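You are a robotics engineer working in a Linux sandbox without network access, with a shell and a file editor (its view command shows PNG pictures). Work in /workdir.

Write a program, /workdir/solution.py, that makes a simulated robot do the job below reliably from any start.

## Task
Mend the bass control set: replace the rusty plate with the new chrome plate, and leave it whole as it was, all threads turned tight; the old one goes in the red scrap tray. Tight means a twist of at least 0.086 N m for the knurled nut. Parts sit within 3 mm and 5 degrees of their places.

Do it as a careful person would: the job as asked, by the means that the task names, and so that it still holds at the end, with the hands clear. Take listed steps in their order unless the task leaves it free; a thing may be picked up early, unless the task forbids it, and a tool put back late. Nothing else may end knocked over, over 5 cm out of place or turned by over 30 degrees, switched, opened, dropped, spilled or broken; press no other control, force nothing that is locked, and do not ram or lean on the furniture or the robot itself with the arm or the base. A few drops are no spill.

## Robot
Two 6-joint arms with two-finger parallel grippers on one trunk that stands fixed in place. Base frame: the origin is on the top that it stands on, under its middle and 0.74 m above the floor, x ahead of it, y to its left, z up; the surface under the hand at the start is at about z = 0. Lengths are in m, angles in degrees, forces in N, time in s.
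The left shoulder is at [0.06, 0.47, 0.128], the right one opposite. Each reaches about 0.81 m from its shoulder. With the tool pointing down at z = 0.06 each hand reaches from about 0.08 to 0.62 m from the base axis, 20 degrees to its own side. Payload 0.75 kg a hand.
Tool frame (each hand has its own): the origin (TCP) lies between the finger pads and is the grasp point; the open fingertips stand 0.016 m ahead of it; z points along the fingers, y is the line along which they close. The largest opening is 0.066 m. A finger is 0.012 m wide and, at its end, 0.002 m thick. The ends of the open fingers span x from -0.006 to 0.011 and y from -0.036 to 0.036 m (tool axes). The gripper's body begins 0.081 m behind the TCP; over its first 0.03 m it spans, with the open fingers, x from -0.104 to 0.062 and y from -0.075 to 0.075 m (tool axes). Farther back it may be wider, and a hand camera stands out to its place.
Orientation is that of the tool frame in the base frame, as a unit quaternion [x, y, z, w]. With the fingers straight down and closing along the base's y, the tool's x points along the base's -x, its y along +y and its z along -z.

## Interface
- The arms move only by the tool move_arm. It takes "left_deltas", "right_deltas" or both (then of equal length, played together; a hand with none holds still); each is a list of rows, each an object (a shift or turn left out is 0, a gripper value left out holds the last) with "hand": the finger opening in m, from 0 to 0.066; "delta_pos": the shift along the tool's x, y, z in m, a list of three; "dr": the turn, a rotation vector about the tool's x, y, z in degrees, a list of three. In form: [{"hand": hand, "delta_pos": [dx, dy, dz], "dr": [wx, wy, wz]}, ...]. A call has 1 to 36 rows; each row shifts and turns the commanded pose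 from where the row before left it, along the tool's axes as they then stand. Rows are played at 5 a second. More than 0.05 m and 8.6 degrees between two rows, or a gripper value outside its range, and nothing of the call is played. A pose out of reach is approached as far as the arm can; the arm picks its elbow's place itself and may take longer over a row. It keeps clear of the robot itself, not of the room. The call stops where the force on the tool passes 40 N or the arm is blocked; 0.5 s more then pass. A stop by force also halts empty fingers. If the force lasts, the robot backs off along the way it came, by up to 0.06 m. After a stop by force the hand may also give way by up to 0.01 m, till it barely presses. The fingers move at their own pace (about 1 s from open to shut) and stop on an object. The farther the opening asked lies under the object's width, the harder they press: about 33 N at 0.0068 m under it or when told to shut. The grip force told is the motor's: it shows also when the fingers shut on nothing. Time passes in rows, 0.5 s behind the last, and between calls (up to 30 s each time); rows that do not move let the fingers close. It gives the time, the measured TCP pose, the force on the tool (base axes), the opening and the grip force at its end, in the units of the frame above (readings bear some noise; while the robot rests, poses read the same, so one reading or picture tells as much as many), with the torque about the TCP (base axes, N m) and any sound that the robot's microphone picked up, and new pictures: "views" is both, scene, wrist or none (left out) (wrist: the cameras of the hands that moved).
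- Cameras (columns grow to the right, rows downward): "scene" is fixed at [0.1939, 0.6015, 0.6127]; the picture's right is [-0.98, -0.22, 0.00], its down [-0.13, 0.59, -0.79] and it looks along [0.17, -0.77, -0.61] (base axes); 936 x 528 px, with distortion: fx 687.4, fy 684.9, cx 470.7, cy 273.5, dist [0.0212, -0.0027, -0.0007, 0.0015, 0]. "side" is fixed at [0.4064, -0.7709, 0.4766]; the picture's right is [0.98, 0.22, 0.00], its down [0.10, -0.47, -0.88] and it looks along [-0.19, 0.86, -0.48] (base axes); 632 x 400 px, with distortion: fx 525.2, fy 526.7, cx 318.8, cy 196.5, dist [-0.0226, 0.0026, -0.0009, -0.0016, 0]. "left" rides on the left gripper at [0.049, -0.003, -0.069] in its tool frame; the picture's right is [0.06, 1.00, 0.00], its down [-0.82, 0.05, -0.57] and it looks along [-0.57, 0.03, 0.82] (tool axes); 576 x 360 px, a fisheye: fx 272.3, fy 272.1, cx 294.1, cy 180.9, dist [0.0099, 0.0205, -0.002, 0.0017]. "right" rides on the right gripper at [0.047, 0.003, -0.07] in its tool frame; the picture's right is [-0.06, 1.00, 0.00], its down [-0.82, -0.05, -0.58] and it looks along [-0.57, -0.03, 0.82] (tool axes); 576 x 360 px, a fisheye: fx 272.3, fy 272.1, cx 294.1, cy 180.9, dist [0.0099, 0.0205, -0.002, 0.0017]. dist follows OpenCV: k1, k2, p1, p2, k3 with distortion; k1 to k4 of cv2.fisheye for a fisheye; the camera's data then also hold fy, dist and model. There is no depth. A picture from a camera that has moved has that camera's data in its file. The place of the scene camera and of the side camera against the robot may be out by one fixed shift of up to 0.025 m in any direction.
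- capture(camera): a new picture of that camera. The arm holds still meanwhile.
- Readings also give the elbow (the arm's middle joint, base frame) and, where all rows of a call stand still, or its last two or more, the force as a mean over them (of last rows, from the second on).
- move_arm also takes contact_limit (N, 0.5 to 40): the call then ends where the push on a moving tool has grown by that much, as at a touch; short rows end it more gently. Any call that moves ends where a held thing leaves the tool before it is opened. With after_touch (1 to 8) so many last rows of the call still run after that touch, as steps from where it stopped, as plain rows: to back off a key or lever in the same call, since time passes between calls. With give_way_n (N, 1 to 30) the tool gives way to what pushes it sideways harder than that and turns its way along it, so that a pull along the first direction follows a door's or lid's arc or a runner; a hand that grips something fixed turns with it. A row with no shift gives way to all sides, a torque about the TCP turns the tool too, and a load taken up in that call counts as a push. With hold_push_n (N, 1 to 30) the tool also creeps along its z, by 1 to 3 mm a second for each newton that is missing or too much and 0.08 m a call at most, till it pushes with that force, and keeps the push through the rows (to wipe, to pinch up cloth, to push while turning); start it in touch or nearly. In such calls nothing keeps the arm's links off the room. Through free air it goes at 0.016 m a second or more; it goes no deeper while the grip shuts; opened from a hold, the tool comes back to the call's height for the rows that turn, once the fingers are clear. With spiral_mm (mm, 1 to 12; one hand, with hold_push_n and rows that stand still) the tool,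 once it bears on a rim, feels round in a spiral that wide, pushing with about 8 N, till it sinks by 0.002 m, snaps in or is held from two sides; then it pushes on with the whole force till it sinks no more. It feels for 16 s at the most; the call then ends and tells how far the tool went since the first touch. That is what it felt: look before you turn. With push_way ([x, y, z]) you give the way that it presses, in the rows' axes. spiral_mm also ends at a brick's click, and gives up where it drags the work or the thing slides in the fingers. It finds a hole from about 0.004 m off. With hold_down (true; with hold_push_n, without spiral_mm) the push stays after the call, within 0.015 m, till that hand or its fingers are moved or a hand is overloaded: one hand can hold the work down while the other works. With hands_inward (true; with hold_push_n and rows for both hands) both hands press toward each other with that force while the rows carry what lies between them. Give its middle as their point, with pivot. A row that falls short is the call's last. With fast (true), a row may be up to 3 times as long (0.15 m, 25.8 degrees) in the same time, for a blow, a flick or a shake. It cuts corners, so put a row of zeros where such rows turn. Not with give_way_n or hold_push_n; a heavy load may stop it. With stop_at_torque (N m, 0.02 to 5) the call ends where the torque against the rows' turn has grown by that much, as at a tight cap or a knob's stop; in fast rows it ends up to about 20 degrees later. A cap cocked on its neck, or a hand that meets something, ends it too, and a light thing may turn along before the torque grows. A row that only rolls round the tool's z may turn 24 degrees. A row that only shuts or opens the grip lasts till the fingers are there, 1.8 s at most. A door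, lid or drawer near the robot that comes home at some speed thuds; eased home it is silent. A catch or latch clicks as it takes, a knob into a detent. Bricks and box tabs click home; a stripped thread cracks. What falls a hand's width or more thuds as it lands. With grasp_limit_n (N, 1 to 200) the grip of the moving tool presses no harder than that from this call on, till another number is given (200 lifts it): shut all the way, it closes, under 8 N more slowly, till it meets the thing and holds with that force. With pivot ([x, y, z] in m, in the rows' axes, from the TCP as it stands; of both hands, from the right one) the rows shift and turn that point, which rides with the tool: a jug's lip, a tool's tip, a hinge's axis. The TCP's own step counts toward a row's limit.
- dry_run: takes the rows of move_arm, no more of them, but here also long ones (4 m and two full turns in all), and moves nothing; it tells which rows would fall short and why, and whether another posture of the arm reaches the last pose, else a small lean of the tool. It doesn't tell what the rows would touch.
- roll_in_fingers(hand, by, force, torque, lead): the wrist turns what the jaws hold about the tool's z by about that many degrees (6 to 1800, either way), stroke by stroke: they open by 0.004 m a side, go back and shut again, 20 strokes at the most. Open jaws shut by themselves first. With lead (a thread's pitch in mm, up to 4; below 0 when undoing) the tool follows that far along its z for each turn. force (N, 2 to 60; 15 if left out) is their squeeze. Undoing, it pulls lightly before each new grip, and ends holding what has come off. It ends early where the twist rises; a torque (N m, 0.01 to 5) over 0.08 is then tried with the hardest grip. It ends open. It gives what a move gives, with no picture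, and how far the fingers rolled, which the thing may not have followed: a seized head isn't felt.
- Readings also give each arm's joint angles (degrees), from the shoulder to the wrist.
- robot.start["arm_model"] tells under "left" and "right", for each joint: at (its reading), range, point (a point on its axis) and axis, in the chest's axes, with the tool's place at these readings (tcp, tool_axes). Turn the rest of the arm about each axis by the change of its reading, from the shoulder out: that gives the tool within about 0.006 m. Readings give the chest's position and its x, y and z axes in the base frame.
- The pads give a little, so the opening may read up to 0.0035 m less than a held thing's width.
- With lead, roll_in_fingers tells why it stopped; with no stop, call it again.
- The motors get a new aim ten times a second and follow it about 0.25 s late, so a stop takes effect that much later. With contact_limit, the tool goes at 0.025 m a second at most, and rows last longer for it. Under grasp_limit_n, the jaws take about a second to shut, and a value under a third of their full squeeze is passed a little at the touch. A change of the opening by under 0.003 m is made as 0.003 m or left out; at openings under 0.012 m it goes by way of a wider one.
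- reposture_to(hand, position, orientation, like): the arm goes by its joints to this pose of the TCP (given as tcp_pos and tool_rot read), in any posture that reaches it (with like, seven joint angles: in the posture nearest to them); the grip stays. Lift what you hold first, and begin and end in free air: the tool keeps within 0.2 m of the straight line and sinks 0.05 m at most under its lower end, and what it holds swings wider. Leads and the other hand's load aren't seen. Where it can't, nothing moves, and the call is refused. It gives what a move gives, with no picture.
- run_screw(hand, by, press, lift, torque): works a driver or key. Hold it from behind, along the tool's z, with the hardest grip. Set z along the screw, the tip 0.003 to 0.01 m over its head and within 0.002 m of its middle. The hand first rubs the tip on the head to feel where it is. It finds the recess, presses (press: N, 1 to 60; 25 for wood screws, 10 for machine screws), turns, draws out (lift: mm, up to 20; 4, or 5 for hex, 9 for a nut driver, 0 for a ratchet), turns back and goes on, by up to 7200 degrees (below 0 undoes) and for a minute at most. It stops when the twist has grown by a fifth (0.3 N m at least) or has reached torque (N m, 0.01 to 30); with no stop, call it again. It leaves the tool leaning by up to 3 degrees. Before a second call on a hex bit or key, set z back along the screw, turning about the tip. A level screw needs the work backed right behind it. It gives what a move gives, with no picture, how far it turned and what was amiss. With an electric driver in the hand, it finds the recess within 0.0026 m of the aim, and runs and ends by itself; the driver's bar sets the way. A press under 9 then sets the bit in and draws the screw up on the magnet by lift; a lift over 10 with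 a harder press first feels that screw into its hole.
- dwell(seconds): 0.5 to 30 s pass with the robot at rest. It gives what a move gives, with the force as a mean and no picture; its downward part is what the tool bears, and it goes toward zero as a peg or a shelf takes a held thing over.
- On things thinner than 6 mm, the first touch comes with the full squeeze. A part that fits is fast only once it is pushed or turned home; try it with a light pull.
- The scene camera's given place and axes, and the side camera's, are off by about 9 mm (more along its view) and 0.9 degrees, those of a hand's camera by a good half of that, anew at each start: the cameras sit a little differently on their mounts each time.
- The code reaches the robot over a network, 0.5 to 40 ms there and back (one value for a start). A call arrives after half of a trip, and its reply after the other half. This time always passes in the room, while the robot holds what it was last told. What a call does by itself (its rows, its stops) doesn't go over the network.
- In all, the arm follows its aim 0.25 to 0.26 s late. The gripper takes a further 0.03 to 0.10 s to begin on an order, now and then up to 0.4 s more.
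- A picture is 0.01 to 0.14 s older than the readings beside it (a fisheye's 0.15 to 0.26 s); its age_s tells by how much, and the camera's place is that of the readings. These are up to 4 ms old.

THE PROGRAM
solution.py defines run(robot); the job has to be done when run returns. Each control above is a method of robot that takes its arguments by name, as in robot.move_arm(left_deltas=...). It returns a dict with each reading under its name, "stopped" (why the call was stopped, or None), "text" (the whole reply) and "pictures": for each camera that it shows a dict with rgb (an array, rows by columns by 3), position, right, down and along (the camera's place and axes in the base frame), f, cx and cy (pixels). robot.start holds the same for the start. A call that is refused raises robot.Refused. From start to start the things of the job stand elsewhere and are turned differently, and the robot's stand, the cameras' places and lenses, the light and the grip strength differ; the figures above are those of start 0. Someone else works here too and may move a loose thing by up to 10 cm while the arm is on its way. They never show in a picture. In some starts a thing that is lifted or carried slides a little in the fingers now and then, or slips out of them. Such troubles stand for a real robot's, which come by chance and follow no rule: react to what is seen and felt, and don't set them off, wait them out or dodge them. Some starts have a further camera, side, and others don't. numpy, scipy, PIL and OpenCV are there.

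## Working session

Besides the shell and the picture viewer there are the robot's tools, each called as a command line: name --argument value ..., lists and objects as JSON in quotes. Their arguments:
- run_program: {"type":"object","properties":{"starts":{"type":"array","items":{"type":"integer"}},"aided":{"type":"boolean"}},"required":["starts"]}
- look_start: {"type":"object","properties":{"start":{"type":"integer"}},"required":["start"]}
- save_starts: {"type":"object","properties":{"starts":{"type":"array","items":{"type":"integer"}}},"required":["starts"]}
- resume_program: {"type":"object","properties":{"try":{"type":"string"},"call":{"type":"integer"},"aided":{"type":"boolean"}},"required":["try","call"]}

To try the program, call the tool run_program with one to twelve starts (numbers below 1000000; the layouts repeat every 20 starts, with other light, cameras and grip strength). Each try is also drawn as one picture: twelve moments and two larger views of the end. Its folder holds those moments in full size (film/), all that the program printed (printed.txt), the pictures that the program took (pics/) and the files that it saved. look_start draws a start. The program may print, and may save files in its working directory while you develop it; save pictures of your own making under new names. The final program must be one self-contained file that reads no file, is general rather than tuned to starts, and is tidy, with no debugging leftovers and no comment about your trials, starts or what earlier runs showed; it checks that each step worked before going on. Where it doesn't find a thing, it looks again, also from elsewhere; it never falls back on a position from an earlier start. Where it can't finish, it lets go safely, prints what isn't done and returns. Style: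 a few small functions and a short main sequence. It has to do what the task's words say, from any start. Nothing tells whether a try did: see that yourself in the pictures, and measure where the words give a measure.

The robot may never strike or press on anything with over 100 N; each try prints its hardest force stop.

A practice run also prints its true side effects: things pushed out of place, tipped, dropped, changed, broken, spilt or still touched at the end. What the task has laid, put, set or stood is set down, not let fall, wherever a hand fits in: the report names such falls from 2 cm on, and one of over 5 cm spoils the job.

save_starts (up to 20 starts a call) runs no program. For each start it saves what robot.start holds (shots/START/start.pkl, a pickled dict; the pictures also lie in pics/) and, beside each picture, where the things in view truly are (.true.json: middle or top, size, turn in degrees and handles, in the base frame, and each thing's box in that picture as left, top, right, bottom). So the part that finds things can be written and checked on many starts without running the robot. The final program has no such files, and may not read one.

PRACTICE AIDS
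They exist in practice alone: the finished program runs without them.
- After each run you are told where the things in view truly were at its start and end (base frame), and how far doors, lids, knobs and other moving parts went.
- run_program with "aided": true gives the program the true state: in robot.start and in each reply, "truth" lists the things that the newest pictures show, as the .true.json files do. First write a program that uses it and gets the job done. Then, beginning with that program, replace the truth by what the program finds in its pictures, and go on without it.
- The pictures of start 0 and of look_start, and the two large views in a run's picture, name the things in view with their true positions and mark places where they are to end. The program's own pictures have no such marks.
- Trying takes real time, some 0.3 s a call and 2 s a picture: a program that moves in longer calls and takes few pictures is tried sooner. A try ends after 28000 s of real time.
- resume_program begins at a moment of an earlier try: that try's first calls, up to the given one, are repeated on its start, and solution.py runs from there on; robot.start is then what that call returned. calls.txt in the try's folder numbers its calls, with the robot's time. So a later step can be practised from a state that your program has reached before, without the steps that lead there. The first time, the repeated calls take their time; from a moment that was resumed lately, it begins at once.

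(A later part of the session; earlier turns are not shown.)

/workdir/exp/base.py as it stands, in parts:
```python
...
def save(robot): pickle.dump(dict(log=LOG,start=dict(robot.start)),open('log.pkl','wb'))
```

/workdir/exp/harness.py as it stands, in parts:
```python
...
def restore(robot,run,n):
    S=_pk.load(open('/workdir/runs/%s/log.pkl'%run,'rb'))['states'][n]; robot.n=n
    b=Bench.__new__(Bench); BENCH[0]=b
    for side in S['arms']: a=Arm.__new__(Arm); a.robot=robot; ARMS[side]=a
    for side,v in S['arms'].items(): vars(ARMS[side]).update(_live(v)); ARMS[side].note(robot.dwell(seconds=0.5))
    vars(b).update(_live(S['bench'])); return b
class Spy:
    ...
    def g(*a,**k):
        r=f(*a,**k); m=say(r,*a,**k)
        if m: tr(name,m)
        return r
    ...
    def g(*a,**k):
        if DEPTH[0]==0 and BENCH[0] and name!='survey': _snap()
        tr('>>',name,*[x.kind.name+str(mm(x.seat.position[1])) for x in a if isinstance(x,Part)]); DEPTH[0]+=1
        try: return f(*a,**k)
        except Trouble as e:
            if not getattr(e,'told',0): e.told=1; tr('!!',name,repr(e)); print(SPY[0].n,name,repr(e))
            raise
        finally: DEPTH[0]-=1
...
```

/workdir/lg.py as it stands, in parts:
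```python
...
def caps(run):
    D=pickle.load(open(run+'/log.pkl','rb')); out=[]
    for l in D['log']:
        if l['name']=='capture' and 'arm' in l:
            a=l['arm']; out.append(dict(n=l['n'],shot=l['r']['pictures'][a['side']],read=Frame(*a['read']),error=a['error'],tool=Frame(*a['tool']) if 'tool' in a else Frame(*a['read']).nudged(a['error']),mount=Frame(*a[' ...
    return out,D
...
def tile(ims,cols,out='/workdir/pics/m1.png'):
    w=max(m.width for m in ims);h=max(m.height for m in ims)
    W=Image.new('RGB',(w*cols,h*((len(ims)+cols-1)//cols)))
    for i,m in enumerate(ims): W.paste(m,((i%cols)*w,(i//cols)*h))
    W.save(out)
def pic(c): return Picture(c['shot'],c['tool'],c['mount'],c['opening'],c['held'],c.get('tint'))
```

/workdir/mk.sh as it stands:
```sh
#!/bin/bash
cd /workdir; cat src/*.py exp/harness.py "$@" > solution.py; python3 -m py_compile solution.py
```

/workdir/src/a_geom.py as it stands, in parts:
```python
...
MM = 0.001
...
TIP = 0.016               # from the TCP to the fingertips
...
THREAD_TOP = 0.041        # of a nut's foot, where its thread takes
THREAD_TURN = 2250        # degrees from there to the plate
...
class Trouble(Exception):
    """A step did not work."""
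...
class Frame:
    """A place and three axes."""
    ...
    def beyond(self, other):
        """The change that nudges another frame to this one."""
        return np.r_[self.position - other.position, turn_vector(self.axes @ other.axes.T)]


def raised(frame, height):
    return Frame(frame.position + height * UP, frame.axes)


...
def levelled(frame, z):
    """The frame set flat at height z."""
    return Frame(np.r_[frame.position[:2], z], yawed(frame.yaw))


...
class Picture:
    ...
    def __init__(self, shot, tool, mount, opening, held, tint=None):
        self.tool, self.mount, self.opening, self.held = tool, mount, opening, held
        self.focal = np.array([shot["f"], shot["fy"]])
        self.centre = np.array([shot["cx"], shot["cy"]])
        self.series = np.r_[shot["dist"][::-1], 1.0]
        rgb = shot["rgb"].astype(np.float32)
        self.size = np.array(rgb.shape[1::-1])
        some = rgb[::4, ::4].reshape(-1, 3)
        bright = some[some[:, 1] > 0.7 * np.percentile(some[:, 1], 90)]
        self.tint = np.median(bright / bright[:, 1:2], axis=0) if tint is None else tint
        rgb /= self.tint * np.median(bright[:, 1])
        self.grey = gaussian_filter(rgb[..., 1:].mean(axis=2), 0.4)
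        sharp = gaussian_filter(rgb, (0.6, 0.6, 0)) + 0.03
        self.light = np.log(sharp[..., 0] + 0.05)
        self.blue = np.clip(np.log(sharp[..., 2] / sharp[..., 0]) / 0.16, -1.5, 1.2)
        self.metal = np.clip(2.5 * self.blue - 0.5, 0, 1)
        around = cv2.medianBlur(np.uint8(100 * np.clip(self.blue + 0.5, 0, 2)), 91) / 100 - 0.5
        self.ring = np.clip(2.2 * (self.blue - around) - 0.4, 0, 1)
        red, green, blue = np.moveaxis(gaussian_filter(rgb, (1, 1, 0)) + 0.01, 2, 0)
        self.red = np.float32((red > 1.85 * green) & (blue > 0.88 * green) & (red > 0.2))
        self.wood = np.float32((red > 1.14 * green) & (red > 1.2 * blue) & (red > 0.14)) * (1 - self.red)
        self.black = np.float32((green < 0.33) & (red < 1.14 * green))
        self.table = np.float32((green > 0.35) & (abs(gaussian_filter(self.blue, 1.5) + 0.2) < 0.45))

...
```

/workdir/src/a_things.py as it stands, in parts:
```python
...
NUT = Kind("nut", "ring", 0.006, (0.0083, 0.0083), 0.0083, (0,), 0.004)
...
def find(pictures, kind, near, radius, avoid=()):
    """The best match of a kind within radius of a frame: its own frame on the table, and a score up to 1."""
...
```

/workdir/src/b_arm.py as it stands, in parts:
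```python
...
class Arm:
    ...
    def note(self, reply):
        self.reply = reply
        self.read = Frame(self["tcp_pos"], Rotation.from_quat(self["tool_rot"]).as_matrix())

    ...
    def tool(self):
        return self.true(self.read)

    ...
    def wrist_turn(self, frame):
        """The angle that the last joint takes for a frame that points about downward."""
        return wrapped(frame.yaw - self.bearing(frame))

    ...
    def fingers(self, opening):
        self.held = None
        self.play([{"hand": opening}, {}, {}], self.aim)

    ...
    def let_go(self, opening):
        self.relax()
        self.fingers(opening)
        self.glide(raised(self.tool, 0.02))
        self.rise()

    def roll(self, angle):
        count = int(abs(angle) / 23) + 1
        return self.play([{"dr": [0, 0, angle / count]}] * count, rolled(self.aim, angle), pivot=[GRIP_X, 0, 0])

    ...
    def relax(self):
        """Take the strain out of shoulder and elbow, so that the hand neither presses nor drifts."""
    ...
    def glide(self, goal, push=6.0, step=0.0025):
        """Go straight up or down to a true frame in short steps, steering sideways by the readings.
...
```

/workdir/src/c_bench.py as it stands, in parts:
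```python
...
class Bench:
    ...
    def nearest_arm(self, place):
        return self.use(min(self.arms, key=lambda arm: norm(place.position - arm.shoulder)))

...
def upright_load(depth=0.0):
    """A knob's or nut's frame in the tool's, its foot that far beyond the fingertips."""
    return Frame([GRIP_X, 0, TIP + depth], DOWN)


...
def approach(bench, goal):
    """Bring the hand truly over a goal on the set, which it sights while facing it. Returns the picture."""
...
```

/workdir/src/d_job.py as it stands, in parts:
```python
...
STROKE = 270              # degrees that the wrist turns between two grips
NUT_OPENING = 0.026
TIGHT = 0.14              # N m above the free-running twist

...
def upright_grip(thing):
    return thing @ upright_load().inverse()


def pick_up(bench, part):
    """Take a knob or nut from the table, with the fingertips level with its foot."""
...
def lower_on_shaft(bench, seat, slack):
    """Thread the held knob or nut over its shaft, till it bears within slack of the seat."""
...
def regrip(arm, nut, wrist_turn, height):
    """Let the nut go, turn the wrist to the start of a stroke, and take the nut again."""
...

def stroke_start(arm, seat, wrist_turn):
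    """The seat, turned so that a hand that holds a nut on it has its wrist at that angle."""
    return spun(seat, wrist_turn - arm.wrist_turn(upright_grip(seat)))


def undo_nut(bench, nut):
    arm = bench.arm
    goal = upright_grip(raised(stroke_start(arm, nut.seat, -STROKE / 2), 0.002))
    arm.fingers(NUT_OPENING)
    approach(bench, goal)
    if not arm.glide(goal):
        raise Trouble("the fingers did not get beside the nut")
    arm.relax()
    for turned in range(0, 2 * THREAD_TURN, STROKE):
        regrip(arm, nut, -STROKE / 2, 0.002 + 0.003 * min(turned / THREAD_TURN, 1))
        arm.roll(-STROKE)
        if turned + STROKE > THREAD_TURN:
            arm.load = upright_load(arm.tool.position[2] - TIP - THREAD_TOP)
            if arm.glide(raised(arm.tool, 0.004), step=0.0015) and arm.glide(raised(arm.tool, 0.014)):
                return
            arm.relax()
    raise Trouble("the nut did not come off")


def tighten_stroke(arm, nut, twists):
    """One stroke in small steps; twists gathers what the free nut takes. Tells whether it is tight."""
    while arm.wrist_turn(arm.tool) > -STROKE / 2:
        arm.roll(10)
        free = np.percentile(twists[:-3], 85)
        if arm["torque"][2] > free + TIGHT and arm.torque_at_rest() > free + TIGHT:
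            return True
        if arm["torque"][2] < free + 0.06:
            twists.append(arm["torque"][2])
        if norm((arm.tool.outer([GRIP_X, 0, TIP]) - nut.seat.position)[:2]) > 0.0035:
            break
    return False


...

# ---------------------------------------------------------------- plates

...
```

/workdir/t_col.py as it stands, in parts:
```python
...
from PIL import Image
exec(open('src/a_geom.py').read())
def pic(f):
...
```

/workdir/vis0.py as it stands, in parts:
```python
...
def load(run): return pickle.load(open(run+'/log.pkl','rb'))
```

```bash
cd /workdir && cat > exp/x4.py <<'EOF'

def main(robot):
    bench=restore(robot,'031_start1',941); nut=bench.nuts[2]; arm=bench.nearest_arm(nut.seat)
    pick_up(bench,nut)
    lower_on_shaft(bench, levelled(stroke_start(arm, nut.seat, STROKE / 2), THREAD_TOP), slack=0.008)
    arm.roll(STROKE); arm.relax()
    def step(a):
        arm.roll(a); t0=arm['torque'][2]; lag=arm.aim.beyond(arm.read)[5]; ts=[]
        for _ in range(3): arm.note(robot.dwell(seconds=0.5)); ts.append(arm['torque'][2])
        r=robot.capture(camera=arm.side); y=[t['yaw'] for t in r['truth'] if t['name']=='knurled nut' and t['centre'][2]>0.03]
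        print(a,'j',arm['joint angles'][6],'t',t0,ts,'lag %.2f %.2f'%(lag,arm.aim.beyond(arm.read)[5]),y); return t0
    for i in range(6):
        regrip(arm, nut, STROKE / 2, 0.002); arm.roll(STROKE)
    regrip(arm, nut, STROKE / 2, 0.002); step(60); step(10); step(10); step(100); step(10)
    regrip(arm, nut, STROKE / 2, 0.002)
    for i in range(20):
        if step(10)>0.3: break
    regrip(arm, nut, 0, 0.002)
    for i in range(8): step(-7)
EOF
./mk.sh exp/x4.py
```

```text
(no output)
```

resume_program --try "031_start1" --call 941 --aided true

```text
start 1: the program ran to its end; ended at 1220 s after 262 calls; force stops 0; side effects: cp nut0 is still touched; picture: runs/032_start1/film.png
truly, at the start (base frame, m): chrome plate middle [0.405, 0.202, 0.019], turned 32.0 degrees; knurled nut middle [0.316, 0.062, 0.039], turned -90.0 degrees; dome knob middle [0.316, 0.062, 0.053], turned -90.0 degrees; knurled nut middle [0.316, 0.01, 0.039], turned -90.0 degrees; dome knob middle [0.316, 0.01, 0.053], turned -90.0 degrees; knurled nut middle [0.316, -0.042, 0.039], turned -90.0 degrees; dome knob middle [0.316, -0.042, 0.053], turned -90.0 degrees; rusty plate middle [0.316, 0.01, 0.035], turned -90.0 degrees; red scrap tray top [0.223, -0.042, 0.004], turned 5.0 degrees; scrap tray middle [0.223, -0.042, 0.014], turned 5.0 degrees; plate rest middle [0.405, 0.202, 0.009], turned -58.0 degrees; leaflet middle [0.492, -0.111, 0.133], turned -82.0 degrees; keeper bar middle [0.301, -0.43, 0.018], turned -90.0 degrees; ferrite bar middle [0.246, -0.43, 0.018], turned -90.0 degrees
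truly, at the end (base frame, m): chrome plate middle [0.316, 0.01, 0.035], turned -90.0 degrees; knurled nut middle [0.316, 0.062, 0.039], turned -173.0 degrees; dome knob middle [0.31, 0.138, 0.009], turned -91.0 degrees; knurled nut middle [0.2, 0.09, 0.003], turned 110.0 degrees; dome knob middle [0.195, 0.17, 0.009], turned -62.0 degrees; knurled nut middle [0.31, -0.169, 0.003], turned -24.0 degrees; dome knob middle [0.314, -0.123, 0.009], turned -90.0 degrees; rusty plate middle [0.226, -0.043, 0.005], turned -85.0 degrees; red scrap tray top [0.223, -0.044, 0.004], turned 5.0 degrees; scrap tray middle [0.223, -0.044, 0.014], turned 5.0 degrees; plate rest middle [0.405, 0.201, 0.009], turned -58.0 degrees; ferrite bar middle [0.246, -0.43, 0.018], turned -90.0 degrees; keeper bar middle [0.301, -0.43, 0.018], turned -90.0 degrees; ribbed board middle [0.301, -0.43, 0.007], turned -90.0 degrees; keeper bar middle [0.356, -0.43, 0.018], turned -90.0 degrees; leaflet middle [0.492, -0.111, 0.133], turned -82.0 degrees
60 j 70.9 t 0.13 [0.12, 0.16, 0.13] lag -1.08 -0.73 [39.0]
10 j 60.8 t 0.12 [0.11, 0.15, 0.12] lag -1.15 -0.57 [29.0]
10 j 50.9 t 0.13 [0.17, 0.18, 0.17] lag -0.93 -0.70 [19.0]
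100 j -48.2 t 0.17 [0.12, 0.14, 0.15] lag -1.27 -0.86 [-81.0]
10 j -58.1 t 0.11 [0.12, 0.11, 0.14] lag -1.10 -0.94 [-91.0]
10 j 120.7 t 0.13 [0.15, 0.09, 0.16] lag -1.04 -0.78 [-94.0]
10 j 110.5 t 0.15 [0.1, 0.12, 0.04] lag -0.94 -0.53 [-103.0]
10 j 100.9 t 0.2 [0.13, 0.15, 0.2] lag -1.20 -0.95 [-113.0]
10 j 90.7 t 0.1 [0.14, 0.14, 0.15] lag -0.96 -0.70 [-123.0]
10 j 80.9 t 0.11 [0.14, 0.14, 0.14] lag -1.16 -0.91 [-132.0]
10 j 70.9 t 0.16 [0.2, 0.16, 0.19] lag -1.09 -0.86 [-142.0]
10 j 60.8 t 0.12 [0.18, 0.21, 0.14] lag -1.04 -0.81 [-152.0]
10 j 50.9 t 0.13 [0.14, 0.14, 0.18] lag -1.06 -0.95 [-162.0]
10 j 40.9 t 0.18 [0.17, 0.19, 0.18] lag -1.06 -0.83 [-172.0]
10 j 30.8 t 0.17 [0.17, 0.17, 0.13] lag -0.86 -0.84 [178.0]
10 j 20.9 t 0.1 [0.18, 0.13, 0.12] lag -0.93 -0.71 [168.0]
10 j 11.0 t 0.16 [0.23, 0.17, 0.17] lag -1.28 -0.76 [158.0]
10 j 1.5 t 0.22 [0.19, 0.17, 0.14] lag -1.36 -1.26 [149.0]
10 j -8.8 t 0.25 [0.19, 0.18, 0.18] lag -1.20 -0.84 [139.0]
10 j -18.7 t 0.37 [0.25, 0.19, 0.17] lag -1.42 -1.01 [131.0]
-7 j 2.4 t -0.15 [-0.09, -0.12, -0.12] lag 0.42 0.42 [138.0]
-7 j 9.5 t -0.2 [-0.14, -0.14, -0.14] lag 0.49 0.28 [145.0]
-7 j 16.6 t -0.17 [-0.14, -0.14, -0.13] lag 0.41 0.16 [152.0]
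-7 j 23.6 t -0.14 [-0.13, -0.17, -0.11] lag 0.34 0.23 [159.0]
-7 j 30.9 t -0.13 [-0.07, -0.12, -0.09] lag 0.05 -0.09 [166.0]
-7 j 37.4 t -0.15 [-0.16, -0.12, -0.16] lag 0.52 0.29 [173.0]
-7 j 44.5 t -0.05 [-0.1, -0.09, -0.1] lag 0.36 0.24 [-180.0]
-7 j 51.5 t -0.11 [-0.16, -0.16, -0.17] lag 0.58 0.12 [-173.0]
calls 1203 real 101
```

```bash
cd /workdir && grep -l "stop_at_torque\|roll_in_fingers" runs/*/solution.py | tr '\n' ' '; for r in $(grep -l "stop_at_torque\|roll_in_fingers" runs/*/solution.py | xargs -n1 dirname); do echo "== $r"; grep -n "stop_at_torque\|roll_in_fingers" $r/solution.py | cut -c1-220; head -c 2500 $r/printed.txt; done | head -150
```

```text
runs/010_start4/solution.py runs/019_start4/solution.py runs/020_start4/solution.py == runs/010_start4
431:    r=robot.roll_in_fingers(hand='left',by=-720,lead=-1.0,force=30); a.note(r); show(a,'rolled'); print(text(r),r['time'],a['joint angles']); a.picture()
0.875 0.881578947368421
(array([-0.56,  0.24, -0.18]), array([-0.08,  0.15,  0.09]))
at n 26 tool [268.8 111.7  63.6] lag [ 4.9 -0.8  4.3] [-0.3 -0.8 -0.1] F [2. 0. 3.] w 36.2 g 0 
grip n 27 tool [268.2 112.2  63.1] lag [ 4.3 -0.3  3.8] [-0.2 -0.6  0.1] F [1. 0. 5.] w 19.1 g 33 
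off n 28 tool [264.9 116.  109.1] lag [  1.    3.5 -10.2] [1.5 0.5 0.1] F [ 2.  0. -6.] w 19.1 g 33 
offset [0, 0, 0] (array([-0.78,  0.45, -0.12]), array([ 0.29,  0.43, -0.11]))
    [ 0.6 -0.2 13.3] [-0.  0.  3.] left joints allow a turn about the tool's z of: [220.0, -120.0]
    [ 0.4  0.1 10.3] [ 1. -1.  4.] left joints allow a turn about the tool's z of: [220.0, -120.0]
    [ 0.3 -0.2  7.3] [ 0. -1.  3.] left joints allow a turn about the tool's z of: [220.0, -120.0]
    [ 0.2 -0.1  4.1] [ 0. -1.  3.] left joints allow a turn about the tool's z of: [220.0, -120.0]
    [ 0.3 -0.   2. ] [-1. -1.  6.] left joints allow a turn about the tool's z of: [220.0, -120.0]
    [ 0.3 -0.   1.9] [-2.  2. 10.] left joints allow a turn about the tool's z of: [220.0, -120.0]
    [ 0.3 -0.   1.7] [-1.  0. 16.] left joints allow a turn about the tool's z of: [220.0, -120.0]
    [0.3 0.2 0.6] [-3.  2. 17.] left joints allow a turn about the tool's z of: [220.0, -120.0] / heard: snap
    [0.3 0.1 0.4] [-4.  4. 24.] left joints allow a turn about the tool's z of: [220.0, -120.0]
    [ 0.3  0.2 -0.1] [-4.  5. 23.] left joints allow a turn about the tool's z of: [220.0, -120.0]
    [ 0.6  0.1 -1. ] [-5.  7. 27.] left joints allow a turn about the tool's z of: [220.0, -120.0]
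off n 55 tool [266.5 115.1 103. ] lag [-1.8  0.4 -9.2] [1.5 0.4 0.1] F [-0. -1. -6.] w 18.8 g 32 
offset [0.001, 0, 0] (array([-0.74, -0.18, -0.16]), array([0.5 , 0.37, 0.11]))
    [ 2.   0.2 14.2] [-2. -2.  3.] left joints allow a turn about the tool's z of: [220.0, -120.0]
    [ 1.7  0.4 10.8] [-0. -2.  4.] left joints allow a turn about the tool's z of: [220.0, -120.0]
    [ 1.4 -0.1  8.7] [-1. -1.  6.] left joints allow a turn about the tool's z of: [220.0, -120.0]
    [ 0.9 -0.   4.9] [-1. -0.  5.] left joints allow a turn about the tool's z of: [220.0, -120.0]
    [ 1.  -0.1  2.1] [ 0. -1.  4.] left joints allow a turn about the tool's z of: [220.0, -120.0]
    [ 0.8 -0.   0.3] [ 0. -1.  6.] left joints allow a turn about the tool's z of: [220.0, -120.0]
    [ 0.8 -0.1  0.1] [-1. -2. 14.] left joints allow a turn about the tool's z of: [220.0, -120.0]
    [ 0.7 -0.  -0. ] [-1.  1. 18.] left joints allow a turn about the tool== runs/019_start4
625:        ok=a.roll(ang,stop_at_torque=0.08); t=a['torque'][2]
[4 0 0]
nut [200.5 110.6  -0. ] 0.63 0.77
nut [200.6 109.8  -0. ] 0.41 0.67
touch n 57 tool [203.1 109.1  15.9] lag [-1.9 -5.   2.4] [-0.8 -0.  -0.3] F [-0.  2. 12.] w 30.4 g 1 
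relaxed n 61 tool [203.3 108.1  16. ] lag [-4.7  1.  -8.3] [ 0.6  0.6 -0.2] F [ 0.  1. -2.] w 29.9 g 0 
[ 2.8  1.9 16. ]
grip n 62 tool [203.7 107.8  16.5] lag [-4.3  0.7 -7.8] [ 0.5  0.5 -0.2] F [1. 3. 0.] w 14.8 g 33 
hand [ 3.1  0.3 16. ] 0.56
hand [ 3.1 -0.4 16. ] 0.42
[17 21 28] [-2.81 -8.68  2.33 -1.76 -0.96  5.8 ]
hand [ 3.9 -0.1 16. ] 0.4
True False
seat n 93 tool [270.1 112.   62.9] lag [-1.3 -4.   1.7] [-0.9 -0.1 -0.4] F [ 1. -1.  8.] w 14.8 g 33 
[ 0.2 -0.1 47. ]
stash seat at call 94
0 194 True [ 0.9 -0.  43.8] 0.0148 -139.7 [ 6. -6.  5.] 0.14
1 270 True [ 1.7 -0.5 41.7] 0.0151 -140.3 [ 6. -9.  0.] 0.08
2 270 True [ 1.  -0.3 43.3] 0.0151 -140.9 [ 4. -7. -0.] 0.1
3 270 True [ 0.9 -0.1 43.1] 0.0151 -140.2 [ 3. -7. -0.] 0.15
4 270 True [ 1.2 -0.1 43. ] 0.0151 -140.0 [ 5. -8. -1.] 0.17
5 270 True [ 1.8 -0.4 43.1] 0.0151 -140.3 [ 5. -8.  2.] 0.13
6 270 True [ 3.4 -0.6 42.6] 0.0148 -140.1 [ 5. -8. -4.] 0.18
   [136 move_arm] stopped in row 8 (left hand): the held thing left the tool; the commanded pose is now the measured one
7 270 False [ 0.8  3.7 44.3] 0.0081 -43.5 [-1.  1. -1.] -0.02
stash down at call 137
== runs/020_start4
616:        ok=a.roll(a.wrist_turn(a.tool)%360+135,stop_at_torque=0.08); t=a['torque'][2]
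[ 1.1 -0.1 41. ]
[ 0.3 -0.7 38. ]
0 True [ 0.3 -0.2 37.9] [ 0.7 -0.1 38.4] 0.0151 -140.1 [  5. -11.   0.] 0.12
1 True [ 0.7  0.7 38.2] [-0.1 -0.1 39. ] 0.0151 -140.5 [ 4. -7.  2.] 0.08
2 True [ 0.4  0.8 37.8] [-0.1 -0.  38.6] 0.0151 -140.0 [ 3. -5. -0.] 0.11
3 True [ 0.8  1.6 37.1] [ 0.2 -0.4 38.8] 0.0151 -139.8 [  4. -10.  -0.] 0.1
4 True [ 0.6  0.9 38.2] [ 0.2 -0.2 38.8] 0.0151 -140.7 [ 3. -7.  1.] 0.14
5 True [ 0.5  0.6 38. ] [ 0.1 -0.1 38. ] 0.0151 -140.7 [ 4. -9.  0.] 0.08
6 True [ 0.4  0.4 37.8] [ 0.6  0.  38.9] 0.0151 -140.2 [  4. -10.   2.] 0.07
7 True [ 0.5  1.1 37.8] [ 5.1 -0.9 38.2] 0.0157 -140.4 [  9. -14.   0.] 0.27
   [54 move_arm] stopped in row 4 (left hand): the held thing left the tool; the commanded pose is now the measured one
8 False [ 0.5  1.2 37.2] [12.2  1.7 42.1] 0.0 45.8 [ 3. -4.  0.] -0.1
stash down at call 55
free (np.float64(0.075), np.float64(0.020615528128088305))
free (np.float64(0.085), np.float64(0.015))
time: 994.6
left_tcp_pos: [0.2839, 0.1296, 0.0538]
left_tool_rot: [-0.296, 0.955, 0.009, 0.003]
left_wrist_force: [-0.2, 2.8, -2.3]
left_mean force: [0.06, 2.2, -1.8]
left_torque: [0.09, 0.12, 0.1]
left_gripper_width: 0.0
left_grasp_force: 25.9
left_joint angles: [57.0, 17.4, 0.0, 101.0, -0.8, 62.5, 91.8]
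left_elbow: [0.14, 0.347, 0.3961]
right_tcp_pos: [0.2508, -0.2764, 0.1653]
right_tool_rot: [0.05, 0.997, 0.032, -0.058]
right_wrist_force: [1.5, 0.5, -0.6]
right_mean force: [0.02, 0.29, 0.18]
right_torque: [0.0, -0.01, 0.0]
right_gripper_width: 0.042
right_grasp_force: 0.1
right_joint angles: [40.1, -13.7, 0.0, 117.3, 7.4, 78.9, 44.2]
right_elbow: [0.05, -0.4791, 0.4339]
left joints allow a turn about the tool's z of: [260.0, -80.0]
chest position: [-0.0001, -0.0001, 0.128]
chest axes: [[1.0, 0.0, 0.0], [0.0, 1.0, 0.0], [0.0, 0.0, 1.0]]
0 88.4 1.03 0.0 [0.14 0.03]
1 84.1 0.78 0.0 [0.13 0.03]
2 80.3 1.02 0.0 [0.13 0.02]
3 76.3 0.95 0.0 [0.12 0.02]
4 72.0 0.54 0.0 [0.06 0.04]
5 68.3 0.97 0.0 [0.14 0.01]
6 64.2 0.6 0.0 [0.13 0.02]
7 60.1 0.58 0.0 [0.08 0.01]
8 56.1 0.68 0.0 [0.09 0.02]
9 52.3 0.67 0.0 [0.09 0.01]
10 48.5 0.89 0.0 [0.13 0.  ]
11 44.2 0.51 0.0 [0.06 0.03]
12 40.0 0.34 0.0 [0.08 0.02]
13 36.1 0.5 0.0 [0.14 0.01]
0 29.4 -0.91 0.0026 [-0.12  0.01]
1 33.5 -0.9 0.0023 [-0.09  0.01]
   [148 move_arm] stopped in row 1 (left hand): the held thing left the tool; the commanded pose is now the measured one
2 37.5 0.0 0.0 [-0.07  0.01]
3 41.0 -0.63 0.0 [-0.14  0.02]
4 45.5 -0.01 0.0 [-0.09  0.04]
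5 49.1 -0.44 0.0 [-0.07 
```

```bash
cd /workdir && cat > t_nutv.py <<'EOF'
from lg import *
import sys
C,D=caps('runs/'+sys.argv[1]); ims=[]
for c in C:
    if c['n'] in map(int,sys.argv[2:]):
        p=pic(c); box=(220,30,370,150)
        ims.append(Image.fromarray(c['shot']['rgb']).crop(box).resize((450,360),Image.BICUBIC))
        for L in ((p.blue+1.5)/2.7,p.ring): ims.append(Image.fromarray(np.uint8(np.clip(L,0,1)*255)).crop(box).resize((450,360)).convert('RGB'))
tile(ims,3)
EOF
python3 t_nutv.py 031_start1 1313 1332 1137
```

```text
(no output)
```

View /workdir/pics/m1.png

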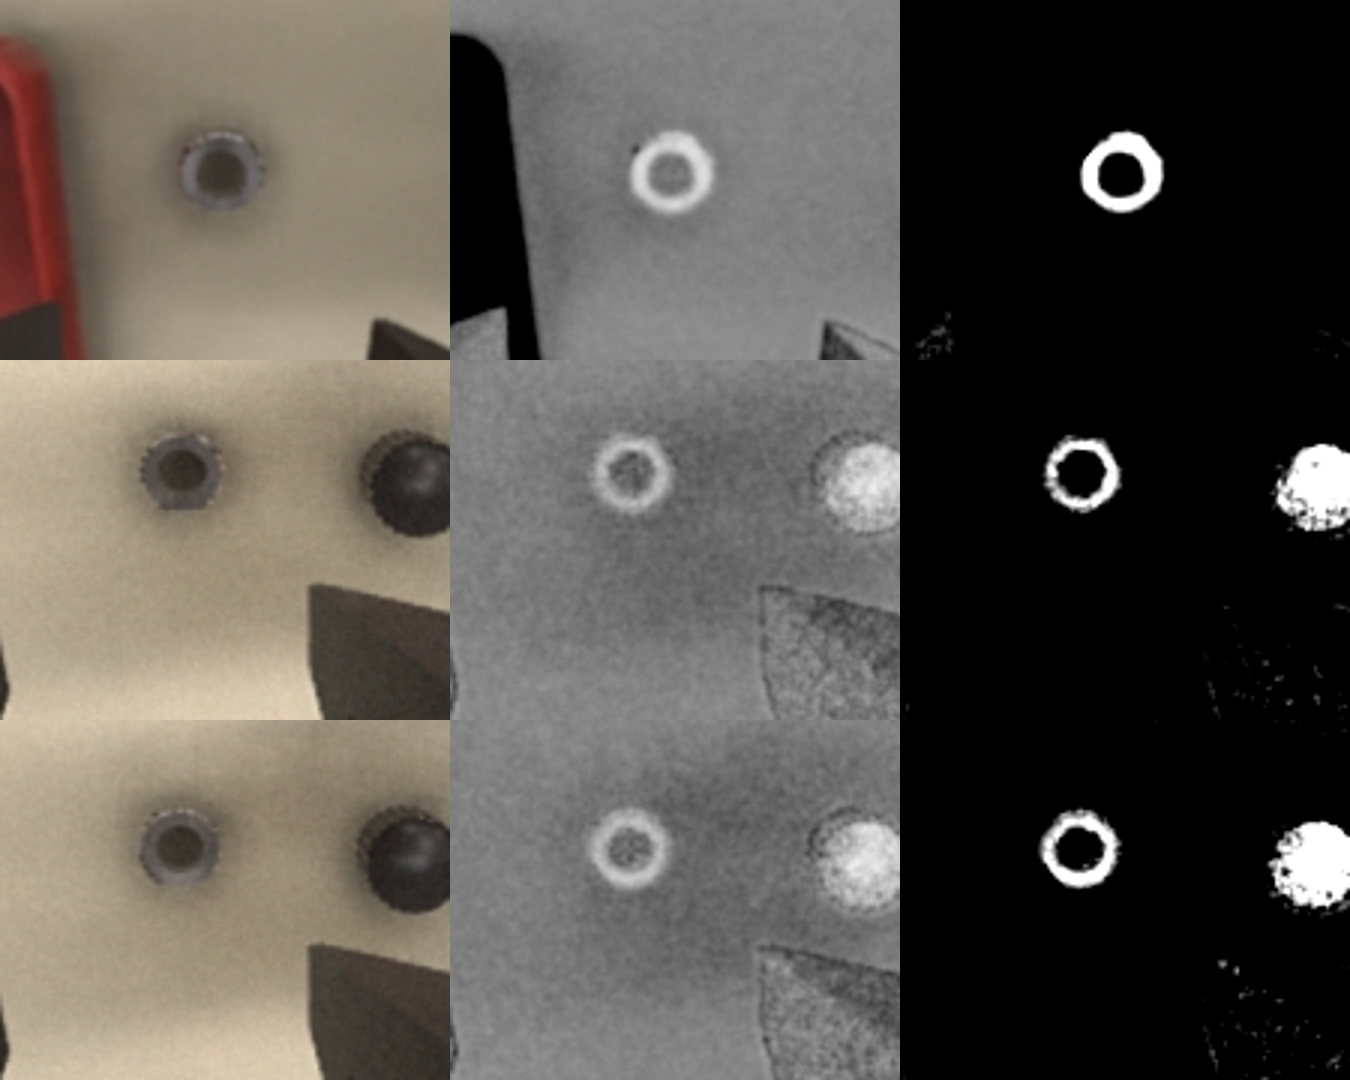

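```bash
cd /workdir && cat > t_ring.py <<'EOF'
from lg import *
import sys,re
def newring(p):
    around = cv2.medianBlur(np.uint8(100 * np.clip(p.blue + 0.5, 0, 2)), 91) / 100 - 0.5
    c=np.float32(p.blue-around)
    return np.clip(G*(c/np.maximum(cv2.dilate(cv2.blur(c,(2,2)),np.ones((15,15))),FL)-TH)+0.5,0,1)
for run in sys.argv[1:]:
    C,D=caps('runs/'+run); byn={c['n']:c for c in C}
    for line in open('runs/'+run+'/trace.txt'):
        m=re.match(r'\s*(\d+)\s+find nut r(\d+) \[([^\]]*)\]',line)
        if not m: continue
        n,r=int(m[1]),int(m[2]); pos=np.array(m[3].split(),float)*MM
        cs=[c for c in C if c['n']<=n][-(4 if r>50 else 1):]
        ps=[pic(c) for c in cs]; near=Frame(pos,np.eye(3)); out=[]
        for G,FL,TH in ((None,)*3,(3,0.5,0.45),(3,0.5,0.38),(4,0.6,0.4)):
            if G:
                for p in ps: p.ring=newring(p)
            f,s=find(ps,NUT,near,0.004); g,t=find(ps,NUT,near,0.03 if r<50 else 0.14,[near]); out.append('%.2f/%.2f'%(s,t))
        print(run,n,r,out,(g.position*1e3).round(0)[:2] if r>50 else '')
EOF
python3 t_ring.py 031_start1 024_start0 024_start4 024_start12
```

```text
031_start1 947 30 ['0.71/-0.24', '0.71/-0.24', '0.78/-0.23', '0.76/-0.24'] 
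031_start1 964 8 ['0.78/0.00', '0.78/0.00', '0.83/0.00', '0.82/0.00'] 
031_start1 1137 30 ['0.74/-0.23', '0.72/-0.24', '0.78/-0.23', '0.77/-0.23'] 
031_start1 1153 8 ['0.74/0.09', '0.74/0.09', '0.80/0.09', '0.79/0.09'] 
031_start1 1313 30 ['0.32/-0.31', '0.48/-0.28', '0.58/-0.26', '0.55/-0.27'] 
031_start1 1328 140 ['0.61/0.14', '0.79/0.20', '0.71/0.16', '0.76/0.18'] [ 412. -138.]
031_start1 1332 30 ['0.50/-0.27', '0.62/-0.26', '0.71/-0.25', '0.69/-0.25'] 
031_start1 1349 8 ['0.76/0.15', '0.74/0.15', '0.79/0.15', '0.78/0.15'] 
024_start0 455 30 ['0.63/-0.24', '0.65/-0.25', '0.73/-0.24', '0.71/-0.24'] 
024_start0 592 30 ['0.64/-0.23', '0.68/-0.23', '0.76/-0.22', '0.74/-0.23'] 
024_start0 729 30 ['0.66/-0.22', '0.72/-0.23', '0.79/-0.22', '0.77/-0.23'] 
024_start4 454 30 ['0.85/-0.22', '0.83/-0.22', '0.88/-0.21', '0.87/-0.21'] 
024_start4 588 30 ['0.69/-0.22', '0.71/-0.23', '0.77/-0.22', '0.76/-0.22'] 
024_start4 730 30 ['0.75/-0.22', '0.75/-0.23', '0.83/-0.22', '0.82/-0.22'] 
024_start12 451 30 ['0.90/-0.22', '0.84/-0.24', '0.90/-0.22', '0.89/-0.23'] 
024_start12 583 30 ['0.83/-0.21', '0.76/-0.22', '0.83/-0.21', '0.82/-0.22'] 
024_start12 722 30 ['0.81/-0.22', '0.81/-0.22', '0.87/-0.21', '0.86/-0.22'] 
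```

```bash
cd /workdir && python3 - <<'EOF'
s=open('src/a_geom.py').read()
old=s[s.index("        around = cv2.medianBlur"):s.index("        red, green, blue = np.moveaxis")]
s=s.replace(old,'''        bluer = np.float32(self.blue + 0.5 - cv2.medianBlur(np.uint8(100 * np.clip(self.blue + 0.5, 0, 2)), 91) / 100)
        peak = np.maximum(cv2.dilate(cv2.blur(bluer, (2, 2)), np.ones((15, 15))), 0.5)
        self.ring = np.clip(3 * bluer / peak - 0.65, 0, 1)
''')
open('src/a_geom.py','w').write(s)
s=open('src/d_job.py').read()
a=s.index('def tighten_stroke'); b=s.index('# ---------------------------------------------------------------- plates')
s=s[:a]+'''def tighten_stroke(arm, twists):
    """One stroke in short steps. Tells whether the twist has risen well over that of the free nut."""
    excess = 0
    while arm.wrist_turn(arm.tool) > -STROKE / 2 and turn_nut(arm, 10):
        twists.append(arm["torque"][2])
        excess = max(excess + twists[-1] - np.median(twists) - TIGHT, 0)
        if excess > 2 * TIGHT:
            return True
    return excess > TIGHT and arm["gripper_width"] < NUT.half[0]


def drive_nut(bench, nut):
    arm = bench.arm
    lower_on_shaft(bench, levelled(stroke_start(arm, nut.seat, STROKE / 2), THREAD_TOP), slack=0.008)
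    turn_nut(arm, STROKE)
    nut.place, twists = None, []
    arm.relax()
    for turned in range(STROKE, 2 * THREAD_TURN, STROKE):
        regrip(arm, nut, STROKE / 2, 0.002)
        if turned + STROKE < THREAD_TURN - 300:
            turn_nut(arm, STROKE)
            twists.append(arm["torque"][2])
        elif tighten_stroke(arm, twists):
            arm.fingers(NUT_OPENING)
            arm.let_go(NUT_OPENING)
            return
    raise Trouble("the nut does not get tight")


'''+s[b:]
s=s.replace('TIGHT = 0.14              # N m above the free-running twist','TIGHT = 0.086             # N m')
s=s.replace('''def stroke_start(''','''def turn_nut(arm, angle):
    """Turn a nut that is on its shaft, where it cannot fall. Tells whether the fingers still have it."""
    arm.held = None
    return arm.roll(angle) and arm["gripper_width"] > NUT.half[0]


def stroke_start(''')
s=s.replace('''        arm.roll(-STROKE)
        if turned + STROKE > THREAD_TURN:
            arm.load = upright_load(arm.tool.position[2] - TIP - THREAD_TOP)
''','''        if turn_nut(arm, -STROKE) and turned + STROKE > THREAD_TURN:
            arm.held, arm.load = NUT, upright_load(arm.tool.position[2] - TIP - THREAD_TOP)
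''')
open('src/d_job.py','w').write(s)
EOF
grep -n ">> take_off" runs/024_start0/trace.txt
cat > exp/x4.py <<'EOF'

def main(robot):
    bench=restore(robot,'024_start0',N); nut=bench.nuts[2]; arm=bench.nearest_arm(nut.seat)
    goal = upright_grip(raised(stroke_start(arm, nut.seat, -STROKE / 2), 0.002))
    arm.fingers(NUT_OPENING); approach(bench, goal); arm.glide(goal); arm.relax()
    def yaw():
        r=robot.capture(camera=arm.side); return sorted([(-t['centre'][1],t['yaw']) for t in r['truth'] if t['name']=='knurled nut' and t['centre'][2]>0.03])[0]
    for rep in range(4):
        regrip(arm, nut, -STROKE / 2, 0.002); ts=[]
        print('at',yaw())
        for i in range(10): turn_nut(arm,-6); ts.append(arm['torque'][2])
        turn_nut(arm,-100-3*rep); print('undo',ts,yaw())
        regrip(arm, nut, STROKE / 2, 0.002); tw=[]
        for i in range(5): turn_nut(arm,10); tw.append(arm['torque'][2])
        print(tighten_stroke(arm,tw),tw,yaw())
EOF
```

```text
24:  64 >> take_off knob-98.2
39: 149 >> take_off knob-46.2
54: 231 >> take_off knob5.8
69: 320 >> take_off nut5.8
101: 455 >> take_off nut-46.2
133: 592 >> take_off nut-98.2
```

```bash
cd /workdir && sed -i "s/'024_start0',N/'024_start0',320/" exp/x4.py && ./mk.sh exp/x4.py
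```

```text
(no output)
```

resume_program --try "024_start0" --call 320 --aided true

```text
start 0: the program ran to its end; ended at 422 s after 117 calls; force stops 0; side effects: cp plate old is still touched; cp nut0 is still touched; picture: runs/033_start0/film.png
truly, at the start (base frame, m): chrome plate middle [0.268, 0.137, 0.019], turned -23.0 degrees; knurled nut middle [0.366, 0.012, 0.039], turned -90.0 degrees; dome knob middle [0.366, 0.012, 0.053], turned -90.0 degrees; knurled nut middle [0.366, -0.04, 0.039], turned -90.0 degrees; dome knob middle [0.366, -0.04, 0.053], turned -90.0 degrees; knurled nut middle [0.366, -0.092, 0.039], turned -90.0 degrees; dome knob middle [0.366, -0.092, 0.053], turned -90.0 degrees; rusty plate middle [0.366, -0.04, 0.035], turned -90.0 degrees; red scrap tray top [0.318, -0.256, 0.004], turned -88.0 degrees; scrap tray middle [0.318, -0.256, 0.014], turned -88.0 degrees; plate rest middle [0.268, 0.137, 0.009], turned -113.0 degrees; leaflet middle [0.608, 0.037, 0.133], turned -94.0 degrees; ferrite bar middle [0.296, -0.48, 0.018], turned -90.0 degrees; keeper bar middle [0.351, -0.48, 0.018], turned -90.0 degrees; ribbed board middle [0.351, -0.48, 0.007], turned -90.0 degrees; keeper bar middle [0.406, -0.48, 0.018], turned -90.0 degrees
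truly, at the end (base frame, m): chrome plate middle [0.268, 0.137, 0.019], turned -23.0 degrees; knurled nut middle [0.366, 0.012, 0.039], turned -117.0 degrees; dome knob middle [0.295, 0.012, 0.009], turned -90.0 degrees; knurled nut middle [0.366, -0.04, 0.039], turned -90.0 degrees; dome knob middle [0.297, -0.038, 0.009], turned -89.0 degrees; knurled nut middle [0.366, -0.092, 0.039], turned -90.0 degrees; dome knob middle [0.299, -0.09, 0.009], turned -89.0 degrees; rusty plate middle [0.366, -0.04, 0.035], turned -90.0 degrees; red scrap tray top [0.318, -0.256, 0.004], turned -88.0 degrees; plate rest middle [0.268, 0.137, 0.009], turned -113.0 degrees; ferrite bar middle [0.296, -0.48, 0.018], turned -90.0 degrees; keeper bar middle [0.351, -0.48, 0.018], turned -90.0 degrees; scrap tray middle [0.318, -0.256, 0.014], turned -88.0 degrees; ribbed board middle [0.351, -0.48, 0.007], turned -90.0 degrees; leaflet middle [0.608, 0.037, 0.133], turned -94.0 degrees; keeper bar middle [0.406, -0.48, 0.018], turned -90.0 degrees
at (-0.012, -90.0)
undo [-0.09, -0.11, -0.1, -0.09, -0.12, -0.12, -0.17, -0.09, -0.12, -0.12] (-0.012, 78.0)
True [0.12, 0.14, 0.14, 0.1, 0.11, 0.15, 0.13, 0.13, 0.12, 0.11, 0.14, 0.11, 0.11, 0.14, 0.13, 0.13, 0.07, 0.12, 0.14, 0.17, 0.23, 0.24, 0.32, 0.33] (-0.012, -135.0)
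at (-0.012, -135.0)
undo [-0.32, -0.26, -0.22, -0.27, -0.22, -0.17, -0.18, -0.17, -0.14, -0.1] (-0.012, 36.0)
True [0.07, 0.08, 0.12, 0.14, 0.16, 0.16, 0.13, 0.14, 0.09, 0.12, 0.12, 0.11, 0.11, 0.11, 0.17, 0.25, 0.3, 0.36] (-0.012, -120.0)
END Trouble('the nut is not on its shaft')
calls 437 real 48
```

```bash
cd /workdir && tail -8 runs/033_start0/trace.txt | cut -c1-150; python3 - <<'EOF'
from lg import *
D=pickle.load(open('runs/033_start0/log.pkl','rb'))
for l in D['log'][-8:]:
    r=l['r']
    if l['name']=='move_arm': print(l['n'],len(l['k']['left_deltas']),l['k']['left_deltas'][0],r['left_tcp_pos'],r['left_gripper_width'],r['left_wrist_force'],r['left_joint angles'][6])
EOF
```

```text
 426 roll 10 tz 0.11 j 15 l tip [368.1   5.2  36.8] F [-5.  9. -1.] w 14.8
 427 roll 10 tz 0.11 j 5 l tip [367.9   5.2  36.8] F [-2.  4.  0.] w 14.8
 428 roll 10 tz 0.11 j -4 l tip [368.    5.3  36.9] F [-5.  8.  0.] w 14.8
 429 roll 10 tz 0.17 j -14 l tip [367.9   5.2  36.9] F [-1.  1. -0.] w 14.8
 430 roll 10 tz 0.25 j -24 l tip [367.8   5.2  36.9] F [ 1. -1. -0.] w 14.8
 431 roll 10 tz 0.30 j -33 l tip [367.7   5.3  36.9] F [ 0. -0.  0.] w 14.8
 432 roll 10 tz 0.36 j -43 l tip [367.7   5.4  36.9] F [-3.  4. -0.] w 14.8
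 437 grasp False l tip [353.5  10.1  36.7] F [-10.   8.   6.] w 0.0
430 1 {'dr': [0, 0, 10.0]} [0.3662, 0.0109, 0.0519] 0.0148 [1.1, -0.8, -0.2] -24.1
431 1 {'dr': [0, 0, 10.0]} [0.3656, 0.0109, 0.0518] 0.0148 [0.4, -0.5, 0.1] -33.9
432 1 {'dr': [0, 0, 10.0]} [0.3651, 0.0111, 0.0518] 0.0148 [-2.9, 4.4, -0.3] -43.5
434 3 {'hand': 0.026} [0.365, 0.0115, 0.052] 0.0258 [-2.6, 3.9, -0.2] -43.6
435 4 {'dr': [0, 0, np.float64(22.99566273870309)]} [0.3506, 0.0102, 0.0516] 0.0264 [1.3, -9.3, 3.4] -135.7
436 1 {'delta_pos': [0.00659042004629731, -0.004410128185237259, -0.0009161499992696122], 'dr': [0.0, 0.0, 0.0]} [0.3504, 0.0105, 0.0517] 0.0261 [-4.8, -0.6, 0.6] -137.0
437 3 {'hand': 0} [0.3491, 0.0188, 0.0517] 0.0 [-10.3, 8.0, 6.4] -137.0
```

```bash
cd /workdir && python3 -c "
from PIL import Image
im=Image.open('runs/033_start0/film.png'); im.crop((640,600,1280,1000)).resize((1280,800)).save('pics/m1.png')"
```

```text
(no output)
```

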